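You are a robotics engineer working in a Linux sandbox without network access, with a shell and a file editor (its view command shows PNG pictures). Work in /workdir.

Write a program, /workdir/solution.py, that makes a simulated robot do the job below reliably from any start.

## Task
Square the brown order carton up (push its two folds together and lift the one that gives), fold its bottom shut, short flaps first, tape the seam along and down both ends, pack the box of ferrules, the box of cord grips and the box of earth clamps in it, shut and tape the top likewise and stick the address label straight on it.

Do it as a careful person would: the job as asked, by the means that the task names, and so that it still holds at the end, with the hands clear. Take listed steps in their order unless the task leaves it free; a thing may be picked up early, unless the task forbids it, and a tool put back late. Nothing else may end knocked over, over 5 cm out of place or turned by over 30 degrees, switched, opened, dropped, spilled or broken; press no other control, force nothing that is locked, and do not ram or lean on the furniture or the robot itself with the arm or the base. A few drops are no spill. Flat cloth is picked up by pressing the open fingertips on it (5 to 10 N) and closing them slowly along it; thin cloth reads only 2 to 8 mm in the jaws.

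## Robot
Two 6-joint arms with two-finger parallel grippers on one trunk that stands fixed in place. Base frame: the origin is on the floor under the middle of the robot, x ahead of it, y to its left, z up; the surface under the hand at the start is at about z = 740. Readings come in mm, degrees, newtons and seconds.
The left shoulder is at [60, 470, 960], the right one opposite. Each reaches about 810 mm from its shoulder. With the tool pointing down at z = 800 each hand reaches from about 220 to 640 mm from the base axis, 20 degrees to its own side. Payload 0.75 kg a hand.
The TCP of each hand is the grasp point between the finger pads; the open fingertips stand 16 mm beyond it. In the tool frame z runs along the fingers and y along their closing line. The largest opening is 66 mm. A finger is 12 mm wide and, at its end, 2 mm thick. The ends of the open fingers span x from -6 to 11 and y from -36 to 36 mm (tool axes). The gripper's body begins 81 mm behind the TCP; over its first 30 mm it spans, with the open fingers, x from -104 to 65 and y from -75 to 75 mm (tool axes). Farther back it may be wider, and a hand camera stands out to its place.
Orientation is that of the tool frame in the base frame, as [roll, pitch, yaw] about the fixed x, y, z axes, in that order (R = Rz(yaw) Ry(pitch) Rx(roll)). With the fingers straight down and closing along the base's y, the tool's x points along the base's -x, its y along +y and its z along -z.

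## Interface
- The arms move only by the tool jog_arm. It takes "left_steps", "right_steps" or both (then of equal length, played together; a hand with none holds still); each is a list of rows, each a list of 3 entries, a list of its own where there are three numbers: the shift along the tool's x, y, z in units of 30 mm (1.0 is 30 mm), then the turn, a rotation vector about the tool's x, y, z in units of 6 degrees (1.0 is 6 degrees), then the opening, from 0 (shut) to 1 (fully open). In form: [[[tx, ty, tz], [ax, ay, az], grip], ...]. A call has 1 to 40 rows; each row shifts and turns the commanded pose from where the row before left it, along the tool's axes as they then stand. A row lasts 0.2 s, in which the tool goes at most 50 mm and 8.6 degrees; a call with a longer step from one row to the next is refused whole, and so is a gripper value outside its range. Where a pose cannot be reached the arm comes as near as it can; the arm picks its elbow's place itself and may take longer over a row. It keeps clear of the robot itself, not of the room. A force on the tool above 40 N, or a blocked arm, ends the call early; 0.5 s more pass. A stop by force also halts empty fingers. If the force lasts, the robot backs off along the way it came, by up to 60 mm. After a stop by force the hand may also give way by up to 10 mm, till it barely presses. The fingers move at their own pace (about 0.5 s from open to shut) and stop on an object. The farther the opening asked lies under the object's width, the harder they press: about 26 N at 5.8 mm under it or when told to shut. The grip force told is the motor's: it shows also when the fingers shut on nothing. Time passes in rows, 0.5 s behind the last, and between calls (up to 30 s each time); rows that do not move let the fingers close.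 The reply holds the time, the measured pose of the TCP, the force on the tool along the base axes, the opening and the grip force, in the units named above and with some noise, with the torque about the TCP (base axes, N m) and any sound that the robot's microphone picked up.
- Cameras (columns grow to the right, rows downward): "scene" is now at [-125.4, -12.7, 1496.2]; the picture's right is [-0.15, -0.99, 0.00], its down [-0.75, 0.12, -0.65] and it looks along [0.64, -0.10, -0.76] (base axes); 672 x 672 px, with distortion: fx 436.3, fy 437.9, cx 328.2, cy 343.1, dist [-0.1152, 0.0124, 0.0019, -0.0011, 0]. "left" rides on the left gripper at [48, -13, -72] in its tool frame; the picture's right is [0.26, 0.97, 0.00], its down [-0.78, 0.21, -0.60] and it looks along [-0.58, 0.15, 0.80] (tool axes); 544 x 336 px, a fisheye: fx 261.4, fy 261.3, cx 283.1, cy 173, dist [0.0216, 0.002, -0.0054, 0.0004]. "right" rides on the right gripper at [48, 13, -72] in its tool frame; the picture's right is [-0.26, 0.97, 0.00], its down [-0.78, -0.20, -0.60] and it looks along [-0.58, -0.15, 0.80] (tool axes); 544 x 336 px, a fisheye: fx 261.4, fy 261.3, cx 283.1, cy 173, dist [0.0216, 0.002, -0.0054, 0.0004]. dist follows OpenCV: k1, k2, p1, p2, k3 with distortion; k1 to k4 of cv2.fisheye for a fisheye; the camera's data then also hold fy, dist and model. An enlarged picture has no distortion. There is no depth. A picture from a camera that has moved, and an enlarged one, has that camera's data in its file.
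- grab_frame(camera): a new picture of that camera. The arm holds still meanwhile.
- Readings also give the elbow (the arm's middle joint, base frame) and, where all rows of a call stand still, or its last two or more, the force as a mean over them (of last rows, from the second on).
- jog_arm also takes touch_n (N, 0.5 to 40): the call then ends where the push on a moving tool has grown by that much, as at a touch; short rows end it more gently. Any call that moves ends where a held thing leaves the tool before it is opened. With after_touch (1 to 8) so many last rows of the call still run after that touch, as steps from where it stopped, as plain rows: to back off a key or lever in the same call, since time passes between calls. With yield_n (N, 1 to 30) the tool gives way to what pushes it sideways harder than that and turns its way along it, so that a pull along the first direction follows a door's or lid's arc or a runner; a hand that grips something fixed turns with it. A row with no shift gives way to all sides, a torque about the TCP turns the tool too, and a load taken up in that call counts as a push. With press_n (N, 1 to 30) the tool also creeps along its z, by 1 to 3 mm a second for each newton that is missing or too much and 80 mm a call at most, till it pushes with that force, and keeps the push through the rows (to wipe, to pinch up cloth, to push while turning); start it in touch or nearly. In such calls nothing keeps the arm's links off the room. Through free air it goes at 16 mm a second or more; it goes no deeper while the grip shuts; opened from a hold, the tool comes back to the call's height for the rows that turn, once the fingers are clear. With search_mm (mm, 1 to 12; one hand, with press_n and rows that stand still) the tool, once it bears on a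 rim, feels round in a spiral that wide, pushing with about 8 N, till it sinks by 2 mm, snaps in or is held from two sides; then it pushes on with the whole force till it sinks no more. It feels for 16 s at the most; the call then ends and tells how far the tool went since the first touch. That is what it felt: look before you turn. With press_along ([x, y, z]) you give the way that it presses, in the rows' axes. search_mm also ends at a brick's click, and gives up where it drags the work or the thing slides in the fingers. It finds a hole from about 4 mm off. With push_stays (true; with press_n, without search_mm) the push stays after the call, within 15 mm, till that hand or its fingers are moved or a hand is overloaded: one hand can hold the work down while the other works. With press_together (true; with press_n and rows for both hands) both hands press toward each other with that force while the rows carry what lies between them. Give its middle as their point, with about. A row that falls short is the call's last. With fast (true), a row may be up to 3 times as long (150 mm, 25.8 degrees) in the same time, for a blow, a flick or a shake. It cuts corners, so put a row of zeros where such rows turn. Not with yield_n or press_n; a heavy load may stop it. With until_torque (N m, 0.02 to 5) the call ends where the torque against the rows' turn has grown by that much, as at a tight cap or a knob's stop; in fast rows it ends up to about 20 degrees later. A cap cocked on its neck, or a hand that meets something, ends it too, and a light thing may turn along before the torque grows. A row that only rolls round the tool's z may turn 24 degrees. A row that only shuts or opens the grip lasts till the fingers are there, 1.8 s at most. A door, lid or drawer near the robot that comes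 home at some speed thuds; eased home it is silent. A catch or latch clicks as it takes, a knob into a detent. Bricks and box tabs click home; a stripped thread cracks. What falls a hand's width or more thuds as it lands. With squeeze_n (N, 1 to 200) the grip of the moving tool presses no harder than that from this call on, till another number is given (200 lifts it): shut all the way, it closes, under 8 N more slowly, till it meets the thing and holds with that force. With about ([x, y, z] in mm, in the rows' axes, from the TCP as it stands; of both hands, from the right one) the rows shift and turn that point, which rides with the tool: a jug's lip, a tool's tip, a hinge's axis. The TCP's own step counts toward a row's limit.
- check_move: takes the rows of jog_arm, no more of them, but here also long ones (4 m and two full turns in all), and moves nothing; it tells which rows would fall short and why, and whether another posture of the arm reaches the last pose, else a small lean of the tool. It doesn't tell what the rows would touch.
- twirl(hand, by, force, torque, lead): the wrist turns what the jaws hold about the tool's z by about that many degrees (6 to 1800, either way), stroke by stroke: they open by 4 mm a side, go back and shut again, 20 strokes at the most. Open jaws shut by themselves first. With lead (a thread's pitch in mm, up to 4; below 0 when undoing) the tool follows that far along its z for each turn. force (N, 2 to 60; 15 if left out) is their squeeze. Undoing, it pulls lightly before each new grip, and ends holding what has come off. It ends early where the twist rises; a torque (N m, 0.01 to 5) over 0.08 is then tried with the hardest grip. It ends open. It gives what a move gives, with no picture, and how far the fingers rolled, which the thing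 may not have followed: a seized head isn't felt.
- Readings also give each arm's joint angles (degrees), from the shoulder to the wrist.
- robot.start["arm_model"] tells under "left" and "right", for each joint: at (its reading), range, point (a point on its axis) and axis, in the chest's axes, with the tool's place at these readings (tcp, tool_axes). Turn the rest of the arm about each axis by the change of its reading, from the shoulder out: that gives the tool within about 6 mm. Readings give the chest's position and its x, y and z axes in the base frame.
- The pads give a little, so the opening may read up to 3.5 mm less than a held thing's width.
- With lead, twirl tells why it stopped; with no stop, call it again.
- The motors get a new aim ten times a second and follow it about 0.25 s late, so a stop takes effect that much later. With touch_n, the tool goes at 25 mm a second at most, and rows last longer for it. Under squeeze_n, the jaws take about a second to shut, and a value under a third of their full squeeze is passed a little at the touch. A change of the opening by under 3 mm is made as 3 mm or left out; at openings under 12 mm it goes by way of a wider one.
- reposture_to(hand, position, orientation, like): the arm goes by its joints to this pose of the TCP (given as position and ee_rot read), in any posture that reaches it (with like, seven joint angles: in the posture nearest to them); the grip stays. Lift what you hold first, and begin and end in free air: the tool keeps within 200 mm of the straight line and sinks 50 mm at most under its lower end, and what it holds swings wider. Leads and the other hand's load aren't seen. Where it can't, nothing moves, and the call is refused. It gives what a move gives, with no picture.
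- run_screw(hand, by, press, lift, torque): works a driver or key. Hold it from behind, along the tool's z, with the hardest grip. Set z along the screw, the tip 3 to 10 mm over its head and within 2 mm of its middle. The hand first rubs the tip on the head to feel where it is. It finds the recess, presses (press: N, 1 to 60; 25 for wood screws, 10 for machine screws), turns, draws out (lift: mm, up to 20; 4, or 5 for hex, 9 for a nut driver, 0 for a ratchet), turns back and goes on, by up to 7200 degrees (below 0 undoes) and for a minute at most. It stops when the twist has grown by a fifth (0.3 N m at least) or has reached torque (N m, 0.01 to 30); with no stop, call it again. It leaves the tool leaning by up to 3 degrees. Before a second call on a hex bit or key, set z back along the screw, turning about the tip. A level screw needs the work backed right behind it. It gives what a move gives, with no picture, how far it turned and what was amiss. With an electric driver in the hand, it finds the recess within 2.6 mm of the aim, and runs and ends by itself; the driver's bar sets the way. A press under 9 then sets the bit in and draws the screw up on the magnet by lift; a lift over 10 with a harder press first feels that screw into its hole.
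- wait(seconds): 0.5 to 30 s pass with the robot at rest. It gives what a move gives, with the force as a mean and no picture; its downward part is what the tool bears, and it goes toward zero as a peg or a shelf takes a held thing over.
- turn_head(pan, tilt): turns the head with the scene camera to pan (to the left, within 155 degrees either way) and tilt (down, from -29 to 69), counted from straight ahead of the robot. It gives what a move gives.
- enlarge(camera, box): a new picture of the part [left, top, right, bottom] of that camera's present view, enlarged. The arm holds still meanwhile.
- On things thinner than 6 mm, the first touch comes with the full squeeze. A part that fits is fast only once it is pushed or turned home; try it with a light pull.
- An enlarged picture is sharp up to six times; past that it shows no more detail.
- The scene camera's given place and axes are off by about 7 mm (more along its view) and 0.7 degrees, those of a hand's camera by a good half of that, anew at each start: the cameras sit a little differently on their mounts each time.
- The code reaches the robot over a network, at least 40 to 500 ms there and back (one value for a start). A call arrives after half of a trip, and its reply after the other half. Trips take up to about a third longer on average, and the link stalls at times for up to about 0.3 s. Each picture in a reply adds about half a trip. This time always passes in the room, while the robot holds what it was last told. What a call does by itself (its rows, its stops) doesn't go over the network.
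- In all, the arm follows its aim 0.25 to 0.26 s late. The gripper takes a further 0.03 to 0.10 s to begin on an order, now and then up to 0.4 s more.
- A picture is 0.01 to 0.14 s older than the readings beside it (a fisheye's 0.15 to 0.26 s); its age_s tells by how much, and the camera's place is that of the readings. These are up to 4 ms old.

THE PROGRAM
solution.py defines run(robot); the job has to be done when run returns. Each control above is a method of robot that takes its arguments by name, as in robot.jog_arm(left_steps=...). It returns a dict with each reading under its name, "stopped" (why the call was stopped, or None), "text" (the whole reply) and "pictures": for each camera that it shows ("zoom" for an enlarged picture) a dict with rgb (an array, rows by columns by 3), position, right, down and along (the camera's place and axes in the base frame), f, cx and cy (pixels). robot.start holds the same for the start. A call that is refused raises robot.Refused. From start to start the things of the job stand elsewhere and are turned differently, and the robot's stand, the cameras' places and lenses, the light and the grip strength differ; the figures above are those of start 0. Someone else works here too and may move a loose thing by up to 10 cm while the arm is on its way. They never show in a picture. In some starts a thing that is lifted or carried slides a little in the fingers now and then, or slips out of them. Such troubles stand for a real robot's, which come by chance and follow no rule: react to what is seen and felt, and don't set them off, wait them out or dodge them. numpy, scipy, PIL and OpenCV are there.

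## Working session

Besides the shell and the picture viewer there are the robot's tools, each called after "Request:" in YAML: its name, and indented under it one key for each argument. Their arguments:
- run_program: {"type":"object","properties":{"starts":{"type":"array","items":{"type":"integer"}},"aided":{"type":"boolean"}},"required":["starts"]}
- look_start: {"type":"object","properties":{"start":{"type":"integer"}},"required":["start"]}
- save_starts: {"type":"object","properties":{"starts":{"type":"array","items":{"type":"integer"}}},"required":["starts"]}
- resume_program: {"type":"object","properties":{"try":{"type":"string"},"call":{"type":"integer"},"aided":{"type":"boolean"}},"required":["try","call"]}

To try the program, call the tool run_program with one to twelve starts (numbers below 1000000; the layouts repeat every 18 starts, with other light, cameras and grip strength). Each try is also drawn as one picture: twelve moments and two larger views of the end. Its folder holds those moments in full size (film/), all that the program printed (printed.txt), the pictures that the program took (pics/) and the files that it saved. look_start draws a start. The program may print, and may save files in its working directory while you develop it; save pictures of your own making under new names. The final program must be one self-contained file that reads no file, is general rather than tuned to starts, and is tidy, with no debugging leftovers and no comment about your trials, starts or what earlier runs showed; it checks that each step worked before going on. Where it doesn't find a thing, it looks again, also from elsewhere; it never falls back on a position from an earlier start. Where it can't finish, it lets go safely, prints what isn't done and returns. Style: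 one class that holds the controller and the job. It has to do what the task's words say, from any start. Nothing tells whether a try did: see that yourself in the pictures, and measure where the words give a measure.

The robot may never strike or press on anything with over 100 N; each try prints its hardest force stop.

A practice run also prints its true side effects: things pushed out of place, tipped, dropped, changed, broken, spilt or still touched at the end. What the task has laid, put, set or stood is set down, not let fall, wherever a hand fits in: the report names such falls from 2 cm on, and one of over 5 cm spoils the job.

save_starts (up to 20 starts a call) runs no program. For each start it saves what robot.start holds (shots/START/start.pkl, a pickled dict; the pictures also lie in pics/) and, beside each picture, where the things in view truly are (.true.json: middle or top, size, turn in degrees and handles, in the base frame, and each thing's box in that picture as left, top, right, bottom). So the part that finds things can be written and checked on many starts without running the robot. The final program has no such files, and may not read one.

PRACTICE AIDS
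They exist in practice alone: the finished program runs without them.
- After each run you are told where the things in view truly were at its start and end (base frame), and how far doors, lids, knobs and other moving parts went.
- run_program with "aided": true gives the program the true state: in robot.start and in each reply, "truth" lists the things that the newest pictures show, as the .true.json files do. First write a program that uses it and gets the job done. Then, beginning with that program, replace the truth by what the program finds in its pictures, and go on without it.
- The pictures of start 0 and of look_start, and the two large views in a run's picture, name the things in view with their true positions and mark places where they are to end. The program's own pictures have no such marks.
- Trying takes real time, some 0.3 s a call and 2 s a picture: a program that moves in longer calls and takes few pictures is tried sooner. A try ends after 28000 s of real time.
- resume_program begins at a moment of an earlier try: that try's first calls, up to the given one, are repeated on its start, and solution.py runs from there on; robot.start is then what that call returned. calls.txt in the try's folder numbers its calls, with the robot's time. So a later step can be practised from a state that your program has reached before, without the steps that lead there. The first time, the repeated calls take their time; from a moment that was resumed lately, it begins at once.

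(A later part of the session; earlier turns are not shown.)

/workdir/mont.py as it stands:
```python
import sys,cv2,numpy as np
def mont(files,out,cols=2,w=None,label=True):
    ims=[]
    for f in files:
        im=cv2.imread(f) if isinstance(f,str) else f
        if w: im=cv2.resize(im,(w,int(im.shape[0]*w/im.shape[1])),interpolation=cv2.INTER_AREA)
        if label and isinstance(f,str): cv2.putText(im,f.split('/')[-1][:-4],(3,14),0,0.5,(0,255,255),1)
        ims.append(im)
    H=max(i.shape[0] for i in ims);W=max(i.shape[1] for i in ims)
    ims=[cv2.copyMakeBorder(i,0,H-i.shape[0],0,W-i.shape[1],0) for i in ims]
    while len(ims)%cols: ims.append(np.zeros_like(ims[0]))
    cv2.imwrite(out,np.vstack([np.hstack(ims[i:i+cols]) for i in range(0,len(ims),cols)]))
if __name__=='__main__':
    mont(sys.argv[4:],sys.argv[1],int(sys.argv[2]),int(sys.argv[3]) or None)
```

```bash
cd /workdir; head -40 runs/081_start3/printed.txt | cut -c1-200; ls runs/081_start3 | head -30 | tr '\n' ' '; tail -n +60 runs/081_start3/calls.txt | head -5
```

```text
resumed 128.8_300_469_302.pkl 128.8_300_469_302 stage 1
   #63 tube [ 400.  -166.3] yaw 14.7 ang 2 [0 0 0 0] q0.37 | err [-3.1  1.3] -0.3 z742 tilt 0 th 2.0 
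   #65 tube [ 400.1 -166.7] yaw 14.8 ang 2 [0 0 0 0] q0.37 | err [-3.   0.9] -0.2 z742 tilt 0 th 2.0 
   #71 tube [ 329.2 -175.1] yaw 4.8 ang 2 [0 0 0 0] q0.17 | err [-1.8  1.5] -0.2 z742 tilt 0 th 2.0 
   #72 tube [ 267.2 -179.5] yaw 0.4 ang 2 [0 0 0 0] q0.23 | err [-63.8  -2.8] -4.6 z742 tilt 0 th 2.0 
   #73 tube [ 267.2 -178.4] yaw 0.2 ang 2 [0 0 0 0] q0.20 | err [-63.8  -1.7] -4.8 z742 tilt 0 th 2.0 
   #74 tube [ 267.2 -179.5] yaw 0.4 ang 2 [0 0 0 0] q0.23 | err [-63.8  -2.8] -4.6 z742 tilt 0 th 2.0 
   #76 tube [ 267.2 -176.5] yaw 0.4 ang 2 [0 0 0 0] q0.22 | err [-63.8   0.2] -4.6 z742 tilt 0 th 2.0 
   #77 tube [ 267.2 -176.9] yaw 0.4 ang 2 [0 0 0 0] q0.24 | err [-63.8  -0.2] -4.6 z742 tilt 0 th 2.0 
   #81 tube [ 316.1 -173.8] yaw 5.5 ang 2 [0 0 0 0] q0.26 | err [-73.2  -4.2] -0.5 z742 tilt 0 th 2.0 
   #82 tube [ 385.6 -168.6] yaw 5.6 ang 2 [0 0 0 0] q0.38 | err [-3.7  0.9] -0.4 z742 tilt 0 th 2.0 
   #83 tube [ 385.6 -169. ] yaw 5.6 ang 2 [0 0 0 0] q0.36 | err [-3.7  0.6] -0.4 z742 tilt 0 th 2.0 
   #85 tube [ 385.6 -169. ] yaw 5.6 ang 2 [0 0 0 0] q0.34 | err [-3.7  0.6] -0.4 z742 tilt 0 th 2.0 
   #91 tube [ 322.4 -173.3] yaw 0.8 ang 2 [0 0 0 0] q0.12 | err [-1.6  1.7] 0.8 z742 tilt 0 th 2.0 
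   #92 tube [ 267.2 -171.4] yaw 0.2 ang 2 [0 0 0 0] q0.26 | err [-56.8   3.6] 0.2 z742 tilt 0 th 2.0 
   #93 tube [ 267.2 -171.4] yaw 0.2 ang 2 [0 0 0 0] q0.23 | err [-56.8   3.6] 0.2 z742 tilt 0 th 2.0 
   #94 tube [ 267.2 -171.4] yaw 0.2 ang 2 [0 0 0 0] q0.26 | err [-56.8   3.6] 0.2 z742 tilt 0 th 2.0 
   #96 tube [ 267.2 -176.8] yaw 0.2 ang 2 [0 0 0 0] q0.21 | err [-56.8  -1.8] 0.2 z742 tilt 0 th 2.0 
   #97 tube [ 267.2 -176.8] yaw 0.2 ang 2 [0 0 0 0] q0.23 | err [-56.8  -1.8] 0.2 z742 tilt 0 th 2.0 
   ! #101 stopped in row 10 (right hand): the force on the tool passed its limit at 59 N (the readings are from after the stop)
   ! #102 stopped in row 5 (right hand): the force on the tool passed its limit at 40 N (the readings are from after the stop)
   ! #103 stopped in row 5 (right hand): the force on the tool passed its limit at 52 N (the readings are from after the stop)
   ! #104 stopped in row 4 (right hand): the force on the tool passed its limit at 50 N (the readings are from after the stop)
   #121 tube [280.2 -64. ] yaw 1.6 ang 87 [0 0 0 0] q0.22 | err [-40.6  88. ] 2.6 z742 tilt 0 th 2.0 
   #121 tube [ 281.7 -108.8] yaw -0.6 ang 67 [0 0 0 0] q0.09 | err [-39.   43.2] 0.4 z742 tilt 0 th 2.0 
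   #121 tube [ 235.7 -153.4] yaw -0.4 ang 33 [0 0 0 0] q0.15 | err [-85.1  -1.5] 0.6 z742 tilt 0 th 2.0 
   #121 tube [ 267.6 -147.1] yaw 0.2 ang 2 [0 0 0 0] q0.21 | err [-53.2   4.8] 1.2 z742 tilt 0 th 2.0 
   #122 tube [344.7 -61.7] yaw -0.6 ang 85 [0 0 0 0] q0.29 | err [23.9 90.2] 0.4 z742 tilt 0 th 2.0 
   #122 tube [212.1 -37.1] yaw -0.4 ang 67 [0 0 0 0] q0.19 | err [-108.7  114.8] 0.6 z742 tilt 0 th 2.0 
   #122 tube [ 231.8 -154.9] yaw -0.4 ang 37 [0 0 0 0] q0.15 | err [-89.  -3.] 0.6 z742 tilt 0 th 2.0 
   #122 tube [ 267.6 -151.8] yaw 0.1 ang 2 [0 0 0 0] q0.24 | err [-53.2   0.2] 1.1 z742 tilt 0 th 2.0 
== squaring the carton up done: call 123 t=260
   #124 tube [344.7 -62.5] yaw -0.6 ang 85 [0 0 0 0] q0.27 | err [23.9 89.5] 0.4 z742 tilt 0 th 2.0 
   #125 tube [277.4 -61.9] yaw -0.5 ang 86 [0 0 0 0] q0.27 | err [-43.4  90.1] 0.5 z742 tilt 0 th 2.0 
   #127 tube [284.3 -62. ] yaw 0.1 ang 86 [0 0 0 0] q0.24 | err [-36.5  90. ] 1.1 z742 tilt 0 th 2.0 
   #128 tube [344.7 -61.9] yaw -0.9 ang 85 [0 0 0 0] q0.28 | err [23.9 90.1] 0.1 z742 tilt 0 th 2.0 
   #130 tube [356.7 -61.5] yaw 0.5 ang 86 [0 0 0 0] q0.26 | err [35.9 90.5] 1.5 z742 tilt 0 th 2.0 
   #131 tube [280.  -62.7] yaw 0.9 ang 86 [0 0 0 0] q0.26 | err [-40.7  89.2] 1.9 z742 tilt 0 th 2.0 
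   #133 tube [277. -62.] yaw -0.5 ang 86 [0 0 0 0] q0.26 | err [-43.7  90. ] 0.5 z742 tilt 0 th 2.0 
   #134 tube [344.3 -61.2] yaw -0.4 ang 85 [0 0 0 0] q0.27 | err [23.5 90.7] 0.6 z742 tilt 0 th 2.0 
calls.txt film film.png fit0063.jpg fit0065.jpg fit0071.jpg fit0072.jpg fit0073.jpg fit0074.jpg fit0076.jpg fit0077.jpg fit0081.jpg fit0082.jpg fit0083.jpg fit0085.jpg fit0091.jpg fit0092.jpg fit0093.jpg fit0094.jpg fit0096.jpg fit0097.jpg fit0121.jpg fit0122.jpg fit0124.jpg fit0125.jpg fit0127.jpg fit0128.jpg fit0130.jpg fit0131.jpg fit0133.jpg 60 125.2 s jog_arm
61 127.0 s enlarge
62 128.8 s wait
63 129.1 s enlarge
64 133.2 s jog_arm
```

```bash
cd /workdir/runs/081_start3 && python3 ../../mont.py ../../v/m.png 2 600 fit0063.jpg fit0071.jpg fit0072.jpg fit0091.jpg
```

```text
(no output)
```

View /workdir/v/m.png

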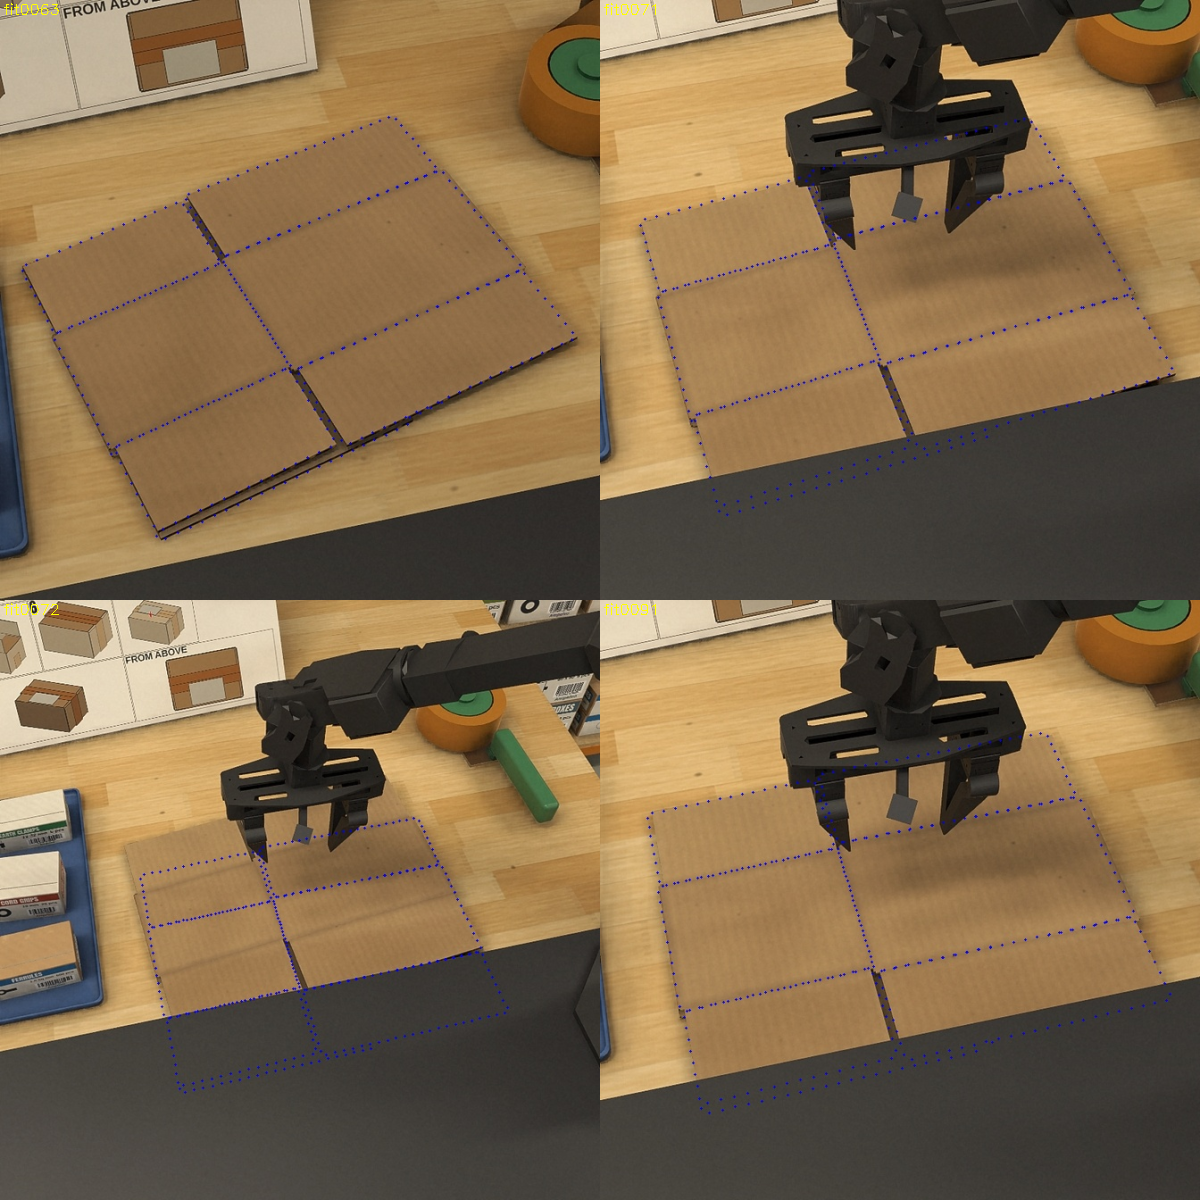

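```bash
cd /workdir && ls && wc -l src/* harness.py && cat build.sh && cat src/a_head.py
```

```text
__pycache__
build.sh
ck
dev.py
harness.py
job.py
mont.py
pics
runs
shots
solution.py
src
start0
states
t1.py
tapelib.py
v
  259 src/a_head.py
  247 src/b_motion.py
  145 src/c_calib.py
   79 src/d_vision.py
  153 src/e_survey.py
  123 src/f_square.py
   96 src/g_flaps.py
  196 src/h_tape.py
   52 src/i_turn.py
  116 src/j_pack.py
   63 src/k_label.py
   56 src/z_run.py
  101 harness.py
 1686 total
#!/bin/sh
cd /workdir; cat src/[a-z]_*.py > job.py
"""Squares up, tapes, packs, shuts and labels an order carton with two soft arms.

Lengths are in mm, angles in degrees, forces in N, all in the base frame.  A hand's pose is the
place of its fingertips and the axes of its tool.
"""
import functools
import itertools
import re

import cv2
import numpy as np
from scipy.optimize import least_squares
from scipy.spatial.transform import Rotation

X, Y, Z = np.eye(3)
SIDE = {'left': 1, 'right': -1}
TABLE = 740.0
TIP = np.array([2.0, 0.0, 16.0])
LIMITS = np.array([[-172, 172], [-100, 68], [6, 174], [-172, 172], [-102, 122], [-172, 172]], float)
STIFFNESS = np.array([75, 270, 110, 58, 70, 8.0])
FRICTION = np.array([0.08, 0.65, 0.3, 0.05, 0.15, 0.2])
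JOINT_STEP = np.array([4.5, 4.5, 5.5, 7, 7, 7])
PARK = np.array([0, -22, 110, 0, 92, 0.0])
SURVEY_POSTURES = ((67, 23, 100, -68, 33, -59), (75, 27, 91, -59, 78, -117), (52, 48, 54, -46, 109, -114),
                   (69, 53, 48, -53, 106, -76), (40, 36, 60, 10, 95, 103), (43, 45, 60, 60, 75, 27),
                   (10, 12, 114, 65, 57, 88), (-5, 20, 102, 58, 85, 70))
WOOD = np.array([205, 165, 105.0])
ROLLER = np.array([141.5, -50.5, 0])
BOXES = {'ferrules': (100, 50, 42), 'cord grips': (85, 55, 45), 'earth clamps': (110, 48, 40)}


def vec(*parts):
    return np.array(parts, float)


def norm(v):
    return float(np.linalg.norm(v))


def unit(v):
    return v / norm(v)


def sind(angle):
    return np.sin(np.radians(angle))


def cosd(angle):
    return np.cos(np.radians(angle))


def heading(angle):
    return vec(cosd(angle), sind(angle), 0)


def bearing(v):
    return float(np.degrees(np.arctan2(v[1], v[0])))


def wrap(angle, period=360):
    return (angle + period / 2) % period - period / 2


def level(point, z):
    return vec(point[0], point[1], z)


def spin(vector):
    """The rotation matrix of a rotation vector."""
    return cv2.Rodrigues(np.radians(np.asarray(vector, float)))[0]


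def turn_of(matrix):
    return np.degrees(Rotation.from_matrix(matrix).as_rotvec())


def frame(z, x):
    """Tool axes with the fingers along z and the hand camera on the side of x."""
    z = unit(z)
    x = unit(x - z * (x @ z))
    return np.column_stack([x, np.cross(z, x), z])


def lattice(*axes):
    return np.stack(np.meshgrid(*axes, indexing='ij'), -1).reshape(-1, len(axes)).astype(float)


GUN_PARTS = (np.array([vec(35, 7.5, z) + 55 * heading(angle) for angle in range(0, 360, 15) for z in (-24, 24)]),
             lattice((-153, -33), (-29, -3), (-20, 16)), ROLLER + lattice((-12, 12), (-12, 12), (-27, 27)))


def arm_chain(hand, q):
    """Fingertips, tool axes, and a point and the direction of each joint's axis."""
    sign = -SIDE[hand]
    shoulder = vec(60, 470 * SIDE[hand], 960)
    waist = spin(Z * sign * q[0])
    elbow = shoulder + waist @ spin(Y * q[1]) @ vec(60, 0, 300)
    forearm = waist @ spin(Y * (q[1] + q[2] - 90))
    wrist = elbow + 300 * forearm[:, 0]
    bent = forearm @ spin(X * sign * q[3]) @ spin(Y * q[4])
    axes = bent @ spin(X * sign * q[5]) @ np.column_stack([-Z, Y, X])
    points = np.array([shoulder, shoulder, elbow, wrist, wrist, wrist])
    directions = np.array([sign * Z, waist[:, 1], waist[:, 1], sign * forearm[:, 0], bent[:, 1], sign * bent[:, 0]])
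    return wrist + axes @ (TIP + 199.7 * Z), axes, points, directions


def forward(hand, q):
    return arm_chain(hand, q)[:2]


def inverse(hand, tip, axes, flipped=None):
    """Joint angles for a pose, or None where it is out of reach.  The wrist is flipped if that turns it less."""
    sign = -SIDE[hand]
    wrist = tip - axes @ (TIP + 199.7 * Z) - vec(60, 470 * SIDE[hand], 960)
    span, upper = norm(wrist), np.hypot(60, 300)
    if not 40 < span < upper + 298:
        return None
    rise = np.degrees(np.arcsin(wrist[2] / span) + np.arccos((upper ** 2 + span ** 2 - 300 ** 2) / (2 * upper * span)))
    pitch = 180 - rise - np.degrees(np.arccos((upper ** 2 + 300 ** 2 - span ** 2) / (600 * upper)))
    shoulder = 90 - rise - np.degrees(np.arctan2(60, 300))
    rest = (spin(Z * bearing(wrist)) @ spin(Y * pitch)).T @ axes @ np.column_stack([-Z, Y, X]).T
    roll, twist = np.degrees(np.arctan2([rest[1, 0], rest[0, 1]], [-rest[2, 0], rest[0, 2]]))
    bend = np.degrees(np.arccos(np.clip(rest[0, 0], -1, 1)))
    if abs(roll) > 115 if flipped is None else flipped:
        roll, bend, twist = wrap(roll + 180), -bend, wrap(twist + 180)
    q = vec(sign * bearing(wrist), shoulder, pitch - shoulder + 90, sign * roll, bend, sign * twist)
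    return q if np.all((q > LIMITS[:, 0]) & (q < LIMITS[:, 1])) else None


def nearest(hand, tip, axes, near):
    """The joint angles for a pose that the arm gets to from near without swinging its wrist round, or None."""
    found = [q for q in (inverse(hand, tip, axes, flipped) for flipped in (False, True))
             if q is not None and abs(q - near)[[3, 5]].max() < 100]
    return min(found, key=lambda q: norm(q - near), default=None)


def joint_line(start, end, pace=1.0):
    count = int(np.max(abs(end - start) / JOINT_STEP) / pace) + 1
    return list(np.linspace(start, end, count + 1)[1:])


@functools.lru_cache(None)
def hand_hull(hand, opening):
    """Points on the outside of a hand, from its fingertips in the tool's axes."""
    parts = [lattice((-18, 22), np.linspace(-75, 75, 7), (-72, -98)), lattice((-40, 12), (-28, 28), (-110, -130)),
             lattice((43, 59), -13 * SIDE[hand] + vec(-9, 9), (-72, -90))]
    parts += [lattice((x,), (-22, 0, 22), (z,)) for x, z in ((-102, -93), (-113, -116), (-72, -136), (-62, -113))]
    parts += [np.array([33 * heading(a) + z * Z for a in range(0, 360, 45)]) for z in (-140, -175, -215)]
    for back, side in itertools.product((0, 15, 33, 50, 66), (-1, 1)):
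        across = side * (opening / 2 + vec(0.09 * back, 2 + 0.38 * back))
        parts.append(lattice((-3.5 - 0.28 * back, 7.5 + 0.34 * back), across, (16 - back,)))
    return np.vstack(parts) - TIP


def project(camera, points):
    local = (points - camera['position']) @ camera['axes']
    x, y = local[..., 0] / local[..., 2], local[..., 1] / local[..., 2]
    if camera.get('model') == 'fisheye':
        angle = np.arctan2(np.hypot(local[..., 0], local[..., 1]), local[..., 2])
        gain = angle * np.polyval([*camera['dist'][::-1], 1], angle ** 2) / (np.hypot(x, y) + 1e-12)
        x, y = x * gain, y * gain
    elif camera.get('model') == 'radial':
        k1, k2, p1, p2, k3 = camera['dist']
        r2 = x * x + y * y
        gain = np.polyval([k3, k2, k1, 1], r2)
        x, y = x * gain + 2 * p1 * x * y + p2 * (r2 + 2 * x * x), y * gain + p1 * (r2 + 2 * y * y) + 2 * p2 * x * y
    return np.stack([camera['f'] * x + camera['cx'], camera.get('fy', camera['f']) * y + camera['cy']], -1)


def fisheye_rays(camera, pixels):
    """Directions through pixels of a hand camera, in that camera's axes."""
    lens = np.array([[camera['f'], 0, camera['cx']], [0, camera['fy'], camera['cy']], [0, 0, 1]])
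    flat = cv2.fisheye.undistortPoints(pixels.reshape(-1, 1, 2).astype(float), lens, np.array(camera['dist'], float))
    return np.c_[flat.reshape(-1, 2), np.ones(len(pixels))]


def on_height(origin, rays, z):
    return origin + rays * ((z - origin[2]) / rays[:, 2])[:, None]


def sample(image, pixels):
    """Interpolated values of an image at pixels; zero outside it."""
    flat = pixels.reshape(-1, 2).astype(np.float32)
    padded = np.vstack([flat, np.zeros((-len(flat) % 256, 2), np.float32)]).reshape(-1, 256, 2)
    values = cv2.remap(image, padded, None, cv2.INTER_LINEAR)
    return values.reshape(-1, *image.shape[2:])[:len(flat)].reshape(*pixels.shape[:-1], *image.shape[2:])


def climb(score, start, steps, rounds=3):
    """A local maximum of score, by steps along each parameter that are halved round by round."""
    best = np.array(start, float)
    top = score(best)
    for size in 0.5 ** np.arange(rounds):
        for _ in range(12):
            before = top
            for i, sign in itertools.product(np.flatnonzero(steps), (1, -1)):
                trial = best.copy()
                trial[i] += sign * size * steps[i]
                value = score(trial)
                if value > top:
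                    best, top = trial, value
            if top == before:
                break
    return best, top


def carton_axes(carton):
    """Columns: along the long walls, across them, and toward the end whose flaps are worked on."""
    ahead = heading(carton['yaw'])
    left = np.cross(Z, ahead)
    return np.column_stack({'tube': (-left, Z, -ahead), 'side': (Z, left, -ahead)}.get(carton['lie'], (ahead, left, Z)))


def carton_faces(carton):
    """The walls and flaps as (corner, side, side).  Flaps are counted near, left, far, right."""
    slant = 70 * heading(carton['angle'])
    corners = [-100 * X - slant, -100 * X + slant, 100 * X + slant, 100 * X - slant]
    other = 90 if carton['lie'] in ('side', 'upright') else 0
    faces = []
    for i, corner in enumerate(corners):
        side = corners[(i + 1) % 4] - corner
        out, hinge = unit(np.cross(Z, side)), 57.5 if i % 2 else 53.5
        faces.append((corner + 3.5 * out - hinge * Z, side, 2 * hinge * Z))
        for end, fold in ((Z, carton['flaps'][i]), (-Z, other)):
            face = cosd(fold) * out + sind(fold) * end
            faces.append((corner + hinge * end + 3.5 * face + 2 * unit(side), side - 4 * unit(side),
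                          70 * (cosd(fold) * end - sind(fold) * out)))
    height = {'tube': 3.5 + slant[1], 'legs': 125.5, 'side': 103.5, 'upright': 61}[carton['lie']]
    faces = np.array(faces) @ carton_axes(carton).T
    faces[:, 0] += level(carton['centre'], TABLE + height)
    return faces


def block_faces(top, yaw, size):
    length, width, height = (spin(Z * yaw) * size).T
    corner = top - (length + width) / 2
    return np.array([(corner, length, width), (corner, length, -height), (corner, width, -height),
                     (corner + width, length, -height), (corner + length, width, -height)])


def outline(faces, eye, spacing=9):
    """Points and directions on those edges of the faces that can be seen from eye."""
    corner, first, second = faces[:, 0], faces[:, 1], faces[:, 2]
    starts = np.vstack([corner, corner, corner + first, corner + second])
    spans = np.vstack([first, second, second, first])
    lengths = np.linalg.norm(spans, axis=1)
    counts = np.round(lengths / spacing + 0.013).astype(int)
    edge = np.repeat(np.arange(len(counts)), counts)
    part = (np.arange(len(edge)) - np.repeat(np.cumsum(counts) - counts, counts) + 0.5) / counts[edge]
    points = starts[edge] + part[:, None] * spans[edge]
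    dual = np.linalg.inv(np.stack([first, second, np.cross(first, second)], -1))
    origin = np.einsum('fij,fj->fi', dual, eye - corner)[:, None]
    rays = (points - eye) @ dual.transpose(0, 2, 1)
    depth = -origin[..., 2] / (rays[..., 2] + 1e-15)
    hits = origin[..., :2] + depth[..., None] * rays[..., :2]
    seen = ~((abs(hits - 0.5) < 0.515).all(-1) & (depth > 0) & (depth < 0.995)).any(0)
    return points[seen], (spans / np.maximum(lengths, 1e-9)[:, None])[edge][seen]
```

```bash
cd /workdir && cat src/b_motion.py src/c_calib.py
```

```text
class Packer:
    """The controller of both arms, what it sees, and the job.  A step that fails raises RuntimeError."""

    def __init__(self, robot):
        self.robot = robot
        self.now = robot.start
        self.offset = {hand: np.zeros(6) for hand in SIDE}
        self.trim = {hand: np.zeros(6) for hand in SIDE}
        self.slack = {hand: np.zeros(6) for hand in SIDE}
        self.aim = {hand: self.joints(hand) for hand in SIDE}
        self.goal = {hand: (self.joints(hand), 66.0, np.zeros(3)) for hand in SIDE}
        self.adrift = set(SIDE)
        self.carried = {hand: np.zeros((0, 3)) for hand in SIDE}
        self.lever = {hand: np.zeros(3) for hand in SIDE}
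        self.load = {hand: (np.zeros(3), 0) for hand in SIDE}
        self.holding = dict.fromkeys(SIDE)
        self.boxes, self.packed = {}, []
        self.taped = dict.fromkeys(('far end', 'far half', 'near half'), False)
        self.heard = ''
        self.scene_error = np.zeros(6)
        self.tint = np.ones(3)
        self.obstacles = {'platform': (vec(-325, 0, 833), 0, 500, 900), 'unknown': (vec(600, 0, 862), 0, 400, 900)}

    # ------------------------------------------------------------------ moving the arms

    def joints(self, hand):
        return np.delete(self.now[hand + '_joint angles'], 2) + self.offset[hand]

    def pose(self, hand):
        return forward(hand, self.joints(hand))

    def target(self, hand):
        return forward(hand, self.goal[hand][0])

    def width(self, hand):
        return self.now[hand + '_grip_width']

    def deflection(self, hand, q, force):
        """How far the soft joints give under the hand's load and a push at the end of its lever."""
        tip, axes, points, directions = arm_chain(hand, q)
        middle, weight = self.load[hand]
        torques = sum(np.cross(directions, tip + axes @ place - points) @ push
                      for place, push in ((self.lever[hand], force), (middle, weight * Z)))
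        return np.degrees(torques / 1000 / STIFFNESS)

    def miss(self, hand):
        """How far the end of the hand's lever is from where it should be."""
        (tip, axes), (to, onto) = self.pose(hand), self.target(hand)
        return tip - to + (axes - onto) @ self.lever[hand]

    def plan_rows(self, hand, path):
        """Rows along a path of (joints, opening, force), whether each is too long, and the state after it."""
        aim, slack = self.aim[hand], self.slack[hand]
        q, _, force = self.goal[hand]
        last = q + self.deflection(hand, q, force)
        rows = []
        for step in path:
            loaded = step[0] + self.deflection(hand, step[0], step[2])
            slack = np.clip(slack + (loaded - last) / 0.3, -1, 1)
            before, (tip, axes) = aim, forward(hand, aim)
            aim, last = loaded - self.offset[hand] + self.trim[hand] + FRICTION * slack, loaded
            aim[4] = np.copysign(max(abs(aim[4]), 2), aim[4])
            to, onto = forward(hand, aim)
            shift, turn = axes.T @ (to - onto @ TIP - tip) + TIP, turn_of(axes.T @ onto)
            long = norm(shift) > 49 or norm(turn) > 8.5 or abs(aim - before).max() > 12
            rows.append(([(shift / 30).tolist(), (turn / 6).tolist(), float(np.clip(step[1] / 66, 0, 1))], long, step, aim, slack))
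        return rows

    def play(self, paths, **options):
        """Runs joint paths together.  False where a force or a limit ended them early."""
        count = max(map(len, paths.values()))
        paths = {hand: path + path[-1:] * (count - len(path)) for hand, path in paths.items()}
        while count:
            rows = {hand: self.plan_rows(hand, path[:40]) for hand, path in paths.items()}
            steps = {hand + '_steps': [row[0] for row in planned] for hand, planned in rows.items()}
            long = [i for planned in rows.values() for i, row in enumerate(planned) if row[1]]
            if long:
                self.split_row(paths, min(long))
                count += 1
                if count > 600:
                    raise RuntimeError('a move could not be cut into rows')
                continue
            self.now = self.robot.jog_arm(**steps, **options)
            text = self.now['text']
            self.heard += ' '.join(re.findall(r'heard.*', text))
            stopped = bool(self.now['stopped']) or 'out of reach' in text
            done = min(count, 40)
            if stopped:
                row = re.search(r'row (\d+)', text)
                done = int(np.clip(int(row.group(1)), 1, done)) if row else done
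            for hand, planned in rows.items():
                self.goal[hand], self.aim[hand], self.slack[hand] = planned[done - 1][2:]
            if stopped:
                self.adrift.update(paths)
                self.aim.update({hand: self.joints(hand) - self.offset[hand] for hand in paths})
                if 'held thing left' not in text:
                    self.goal.update({hand: (self.joints(hand), self.goal[hand][1], np.zeros(3)) for hand in paths})
                    return False
            paths = {hand: path[done:] for hand, path in paths.items()}
            count -= done
        return True

    def split_row(self, paths, index):
        for hand, path in paths.items():
            before = path[index - 1] if index else (self.aim[hand] + self.offset[hand] - self.trim[hand],
                                                    self.goal[hand][1], np.zeros(3))
            path.insert(index, tuple((a + b) / 2 for a, b in zip(before, path[index])))

    def move(self, speed=12, turn=5, rest=1, left=None, right=None, **options):
        """Straight moves through waypoints (fingertips, axes[, opening[, force]]); None keeps a part."""
        ways = {hand: way if isinstance(way, list) else [way]
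                for hand, way in (('left', left), ('right', right)) if way is not None}
        last = {hand: (*self.target(hand), *self.goal[hand][1:]) for hand in ways}
        paths = {hand: [] for hand in ways}
        for i in range(max(map(len, ways.values()))):
            ends = {}
            for hand, way in ways.items():
                given = (*way[min(i, len(way) - 1)], None, None)
                ends[hand] = [old if new is None else new for old, new in zip(last[hand][:3], given)]
                ends[hand].append(np.zeros(3) if given[3] is None else given[3])
            count = int(np.ceil(max(max(norm(end[0] - last[hand][0]) / speed, norm(end[3] - last[hand][3]) / 3,
                                        norm(turn_of(end[1] @ last[hand][1].T)) / turn, 1)
                                    for hand, end in ends.items())))
            for (hand, end), part in itertools.product(ends.items(), np.arange(1, count + 1) / count):
                tip, axes, opening, force = last[hand]
                axes = spin(part * turn_of(end[1] @ axes.T)) @ axes
                q = nearest(hand, tip + part * (end[0] - tip), axes, (paths[hand] or [self.goal[hand]])[-1][0])
                if q is None:
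                    raise RuntimeError(f'the {hand} hand cannot reach {np.round(end[0])}')
                paths[hand].append((q, opening + part * (end[2] - opening), force + part * (end[3] - force)))
            last = ends
        return self.play({hand: path + path[-1:] * rest for hand, path in paths.items()}, **options)

    def shift(self, hand, by, speed=15):
        return self.move(speed, **{hand: (self.target(hand)[0] + by, None)})

    def grip(self, hand, opening, rows=3):
        q, _, force = self.goal[hand]
        return self.play({hand: [(q, opening, force)] * rows})

    def settle(self, *hands):
        """Makes up for sag and friction, with the hands in free air."""
        for _ in range(3):
            off = [hand for hand in hands if norm(self.pose(hand)[0] - self.target(hand)[0]) > 1.5]
            if not off:
                break
            for hand in off:
                self.trim[hand] += 0.8 * (self.goal[hand][0] - self.joints(hand))
            self.play({hand: [self.goal[hand]] * 2 for hand in off})

    def anchor(self, hand):
        """Gives the arm an absolute command, so that later rows start from a known one."""
        read = self.joints(hand) - self.offset[hand]
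        tip, axes = forward(hand, read)
        try:
            self.now = self.robot.reposture_to(
                hand=hand, position=(tip - axes @ TIP).tolist(), like=np.insert(read, 2, 0).tolist(),
                orientation=Rotation.from_matrix(axes).as_euler('xyz', degrees=True).tolist())
        except self.robot.Refused:
            return
        self.aim[hand], self.trim[hand] = read, np.zeros(6)
        self.adrift.discard(hand)

    # ------------------------------------------------------------------ free ways

    def clearance(self, hand, q, opening, ignore=()):
        """The least distance of the hand, its load and the forearm from the table and the things."""
        tip, axes, joints, _ = arm_chain(hand, q)
        points = np.vstack([hand_hull(hand, round(opening)), self.carried[hand]]) @ axes.T + tip
        points = np.vstack([points, np.linspace(joints[2], joints[3], 6) - 35 * Z])
        least = np.inf if 'table' in ignore else points[:, 2].min() - TABLE
        for name, (top, yaw, half_length, half_width) in self.obstacles.items():
            if name not in ignore:
                local = (points - top) @ spin(Z * yaw)
                gaps = np.c_[abs(local[:, :2]) - (half_length, half_width), local[:, 2]]
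                least = min(least, (np.linalg.norm(np.maximum(gaps, 0), axis=1) + np.minimum(gaps.max(1), 0)).min())
        return least

    def route(self, hand, end, opening, pace):
        """The shortest clear way of the joints, straight or by way of raised postures."""
        start = self.goal[hand][0]
        need = min(15, *(self.clearance(hand, q, opening) - 3 for q in (start, end)))

        def raised(q):
            tip, axes = forward(hand, q)
            found = [nearest(hand, tip + lift * Z + aside * SIDE[hand] * Y, axes, q)
                     for lift, aside in ((50, 0), (110, 0), (180, 0), (260, 0), (110, 80), (200, 120))]
            return [[]] + [[q] for q in found if q is not None]

        ways = [[start, *first, *middle, *second, end]
                for first, second, middle in itertools.product(raised(start), raised(end), ([], [PARK]))]
        for way in sorted(ways, key=lambda way: np.max(abs(np.diff(way, axis=0)) / JOINT_STEP, axis=1).sum()):
            path = [q for a, b in zip(way, way[1:]) for q in joint_line(a, b, pace)]
            if all(self.clearance(hand, q, opening) >= need for q in path):
                return path
        raise RuntimeError(f'no clear way for the {hand} hand')

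    def travel(self, pace=1.0, **ends):
        """Takes hands through free air to (fingertips, axes, opening[, flipped wrist]) or (joints, opening)."""
        paths = {}
        for hand, end in ends.items():
            if len(end) == 2:
                q, opening = end
            else:
                q, opening = inverse(hand, end[0], end[1], *end[3:]), end[2]
            if q is None:
                raise RuntimeError(f'the {hand} hand cannot reach {np.round(end[0])}')
            if hand in self.adrift:
                self.anchor(hand)
            path = self.route(hand, q, max(opening, self.goal[hand][1]), pace)
            paths[hand] = [(q, opening, np.zeros(3)) for q in path + path[-1:]]
        if not self.play(paths):
            raise RuntimeError('a hand was stopped on its way')
        for hand in ends:
            self.trim[hand] += 0.8 * (self.goal[hand][0] - self.joints(hand))

    def approach(self, find, plan):
        """Takes hands to the poses planned for a thing, and anew if it has been moved meanwhile."""
        thing = find()
        for _ in range(3):
            ends = plan(thing)
            self.travel(**ends)
            before, thing = thing, find()
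            if norm(thing['centre'] - before['centre']) < 10 and abs(wrap(thing['yaw'] - before['yaw'], 180)) < 7:
                self.settle(*ends)
                return thing
        raise RuntimeError('a thing does not stay where it is seen')

    def park(self, *hands):
        away = [hand for hand in hands or SIDE if norm(self.goal[hand][0] - PARK) > 1]
        if away:
            self.travel(**{hand: (PARK, 0 if self.holding[hand] else 66) for hand in away})

    def best_posture(self, hand, choices, ignore=(), margin=8):
        """The first choice whose poses (fingertips, axes, opening) are all in reach and clear, else the clearest."""
        best = None
        for choice, poses in choices:
            joints = [inverse(hand, *pose[:2]) for pose in poses]
            if any(q is None or q[4] * np.sign(joints[0][4]) < 10 or q[2] < 25 for q in joints):
                continue
            gap = min(self.clearance(hand, q, pose[2], ignore) for q, pose in zip(joints, poses))
            if gap >= margin:
                return choice
            if gap > 0 and (best is None or gap > best[0]):
                best = (gap, choice)

    # ------------------------------------------------------------------ pictures and calibration

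    def camera(self, picture, error=np.zeros(6)):
        axes = np.column_stack([picture['right'], picture['down'], picture['along']])
        return dict(picture, position=picture['position'] + error[:3], axes=spin(error[3:]) @ axes)

    def look(self, centre, radius):
        """An enlarged picture round a point, with true camera place and even colours."""
        pixel = project(self.overview, centre)
        half = radius * self.overview['f'] / norm(centre - self.overview['position'])
        size = self.overview['rgb'].shape[1::-1]
        box = np.clip(np.r_[pixel - half, pixel + half], 0, [*size, *size])
        reply = self.robot.enlarge(camera='scene', box=[int(edge) for edge in box])
        view = self.camera(reply['pictures']['zoom'], self.scene_error)
        view['rgb'] = (view['rgb'] * self.tint).astype(np.float32)
        return view

    def plan_view(self, views, points):
        """The colours at points, blended from the views that show them."""
        total, weights = np.zeros(points.shape), np.zeros(points.shape[:-1])
        for view in views:
            pixels = project(view, points)
            inside = np.minimum(pixels, np.subtract(view['rgb'].shape[1::-1], 1) - pixels).min(-1)
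            weight = np.clip(inside, 0, 200) ** 2 * ((points - view['position']) @ view['axes'][:, 2] > 20)
            total += sample(view['rgb'], pixels) * weight[..., None]
            weights += weight
        return (total / np.maximum(weights, 1e-9)[..., None]).astype(np.float32)

    def table_grid(self, z=TABLE, step=1):
        xs, ys = np.arange(190, 780, step), np.arange(-720, 520, step)
        return lattice(xs, ys, (z,)).reshape(len(xs), len(ys), 3)

    def woody(self, image):
        hue, saturation, value = cv2.split(cv2.cvtColor(cv2.GaussianBlur(image, (0, 0), 1), cv2.COLOR_RGB2HSV))
        return (hue > 16) & (hue < 68) & (saturation > 0.14) & (saturation < 0.69) & (value > 75)

    def grain(self, image):
        grey = np.log(image.mean(2) + 10)
        band = cv2.GaussianBlur(grey, (0, 0), 1.2) - cv2.GaussianBlur(grey, (0, 0), 6)
        return band / np.sqrt(cv2.GaussianBlur(band * band, (0, 0), 8) + 1e-5)

    def match_grain(self, view, surface, reference, usable, reach, half=20):
        """Pairs of places where a hand camera and the scene camera show the same patch of the table."""
        image = self.plan_view([view], surface)
        whole = cv2.erode(self.woody(image).astype(np.uint8), np.ones((2 * half + 7,) * 2, np.uint8), borderValue=0)
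        grain, pairs = self.grain(image), []
        for i, j in np.argwhere(whole[::16, ::16]) * 16:
            top, left = max(0, i - half - reach), max(0, j - half - reach)
            fit = cv2.matchTemplate(reference[top:i + half + reach + 1, left:j + half + reach + 1],
                                    grain[i - half:i + half + 1, j - half:j + half + 1], cv2.TM_CCOEFF_NORMED)
            _, peak, _, (u, v) = cv2.minMaxLoc(fit)
            found = (top + v + half, left + u + half)
            if peak > 0.45 and 0 < u < fit.shape[1] - 1 and 0 < v < fit.shape[0] - 1 and usable[found]:
                fine = [(a - b) / (2 * (a + b - 2 * peak) - 1e-9) for a, b in (fit[[v - 1, v + 1], u], fit[v, [u - 1, u + 1]])]
                pairs.append((surface[i, j], surface[found] + vec(*fine, 0)))
        return np.array(pairs).reshape(-1, 2, 3)

    def register(self, picture, surface, reference, usable):
        """Rays of a hand camera and the places on the table that they truly meet, or None."""
        error = np.zeros(6)
        for reach, scale in ((48, 6), (16, 2), (5, 0.6)):
            view = self.camera(picture, error)
            pairs = self.match_grain(view, surface, reference, usable, reach)
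            if len(pairs) < 12:
                return None
            rays, places = (pairs[:, 0] - view['position']) @ view['axes'], pairs[:, 1]

            def misses(trial):
                moved = self.camera(picture, trial)
                hits = on_height(moved['position'], rays @ moved['axes'].T, places[:, 2])
                return np.r_[(hits - places)[:, :2].ravel(), scale * trial / (15, 15, 15, 4, 4, 4)]

            for width in (3 * scale, scale):
                error = least_squares(misses, error, loss='cauchy', f_scale=width).x
        good = np.flatnonzero(np.linalg.norm(misses(error)[:-6].reshape(-1, 2), axis=1) < 1)
        if len(good) < max(30, 0.4 * len(pairs)):
            return None
        good = good[np.linspace(0, len(good) - 1, 30).astype(int)]
        return rays[good], places[good]

    def fingertip_rays(self, pictures):
        """Rays to the outer corners of both open fingertips, which all pictures of a hand share."""
        grey = np.percentile([picture['rgb'].mean(2) for picture in pictures], 70, axis=0)
        dark = (grey < 0.55 * np.median(grey[40:100, 200:340])).astype(np.uint8)
        dark[:70] = dark[:, :120] = dark[:, -120:] = 0
        _, labels, stats, _ = cv2.connectedComponentsWithStats(cv2.morphologyEx(dark, cv2.MORPH_OPEN, np.ones((2, 2))))
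        fingers = sorted(np.argsort(-stats[1:, 4])[:2] + 1, key=lambda label: stats[label, 0])
        corners = []
        for label, inward in zip(fingers, (1, -1)):
            pixels = np.argwhere(labels == label)[:, ::-1]
            corners.append(pixels[np.argmin(pixels @ (-0.5 * inward, 1))])
        return fisheye_rays(pictures[0], np.array(corners)) if len(corners) == 2 else None

    def calibrate(self, views, flat):
        """Finds the joints' offsets and the cameras' errors from the wood grain that all cameras see."""
        surface = self.table_grid()
        across, along, _ = np.moveaxis((surface - flat['centre']) @ spin(Z * flat['yaw']), -1, 0)
        card = (abs(along) < 172) & (abs(across) < 127)
        surface[card, 2] = np.interp(along[card], (-170, 30, 170), (749, 753, 747))
        image = self.plan_view(views, surface)
        reference = self.grain(image)
        usable = cv2.erode(self.woody(image).astype(np.uint8), np.ones((31, 31), np.uint8))
        sights, mounts, corners = [], {}, {}
        for hand in SIDE:
            pictures = []
            for posture in SURVEY_POSTURES:
                self.travel(**{hand: (vec(*posture), 66)})
                self.grip(hand, 66, rows=1)
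                picture = self.robot.grab_frame(camera=hand)['pictures'][hand]
                pictures.append(picture)
                read = self.joints(hand) - self.offset[hand]
                tip, axes = forward(hand, read)
                mounts[hand] = (axes.T @ (picture['position'] - tip), axes.T @ self.camera(picture)['axes'])
                found = self.register(picture, surface, reference, usable)
                if found:
                    sights.append((hand, read, mounts[hand], *found))
            self.park(hand)
            corners[hand] = self.fingertip_rays(pictures)
        if any(sum(sight[0] == hand for sight in sights) < 4 for hand in SIDE):
            return False
        eye = views[0]['position']

        def misses(values):
            scene, arms = values[:6], dict(zip(SIDE, values[6:].reshape(2, 12)))
            out = [values / np.r_[5, 5, 5, 0.6, 0.6, 0.6, np.tile([3] * 6 + [4] * 3 + [0.4] * 3, 2)]]
            for hand, read, (place, turn), rays, places in sights:
                tip, axes = forward(hand, read + arms[hand][:6])
                hits = on_height(tip + axes @ (place + arms[hand][6:9]),
                                 rays @ (axes @ spin(arms[hand][9:]) @ turn).T, places[:, 2])
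                true = on_height(eye + scene[:3], (places - eye) @ spin(scene[3:]).T, places[:, 2])
                out.append((hits - true)[:, :2].ravel() / 1.5)
            for hand, (place, turn) in mounts.items():
                if corners[hand] is not None:
                    hits = on_height(place + arms[hand][6:9], corners[hand] @ (spin(arms[hand][9:]) @ turn).T, 0)
                    out.append((hits[:, :2] - [(5.4, -33.9), (5.4, 33.1)]).ravel() / 0.5)
            return np.concatenate(out)

        fit = least_squares(misses, np.zeros(30), loss='soft_l1')
        if np.median(abs(fit.fun)) > 1:
            return False
        self.scene_error = self.scene_error + fit.x[:6]
        for hand, arm in zip(SIDE, fit.x[6:].reshape(2, 12)):
            self.offset[hand] = arm[:6]
        return True
```

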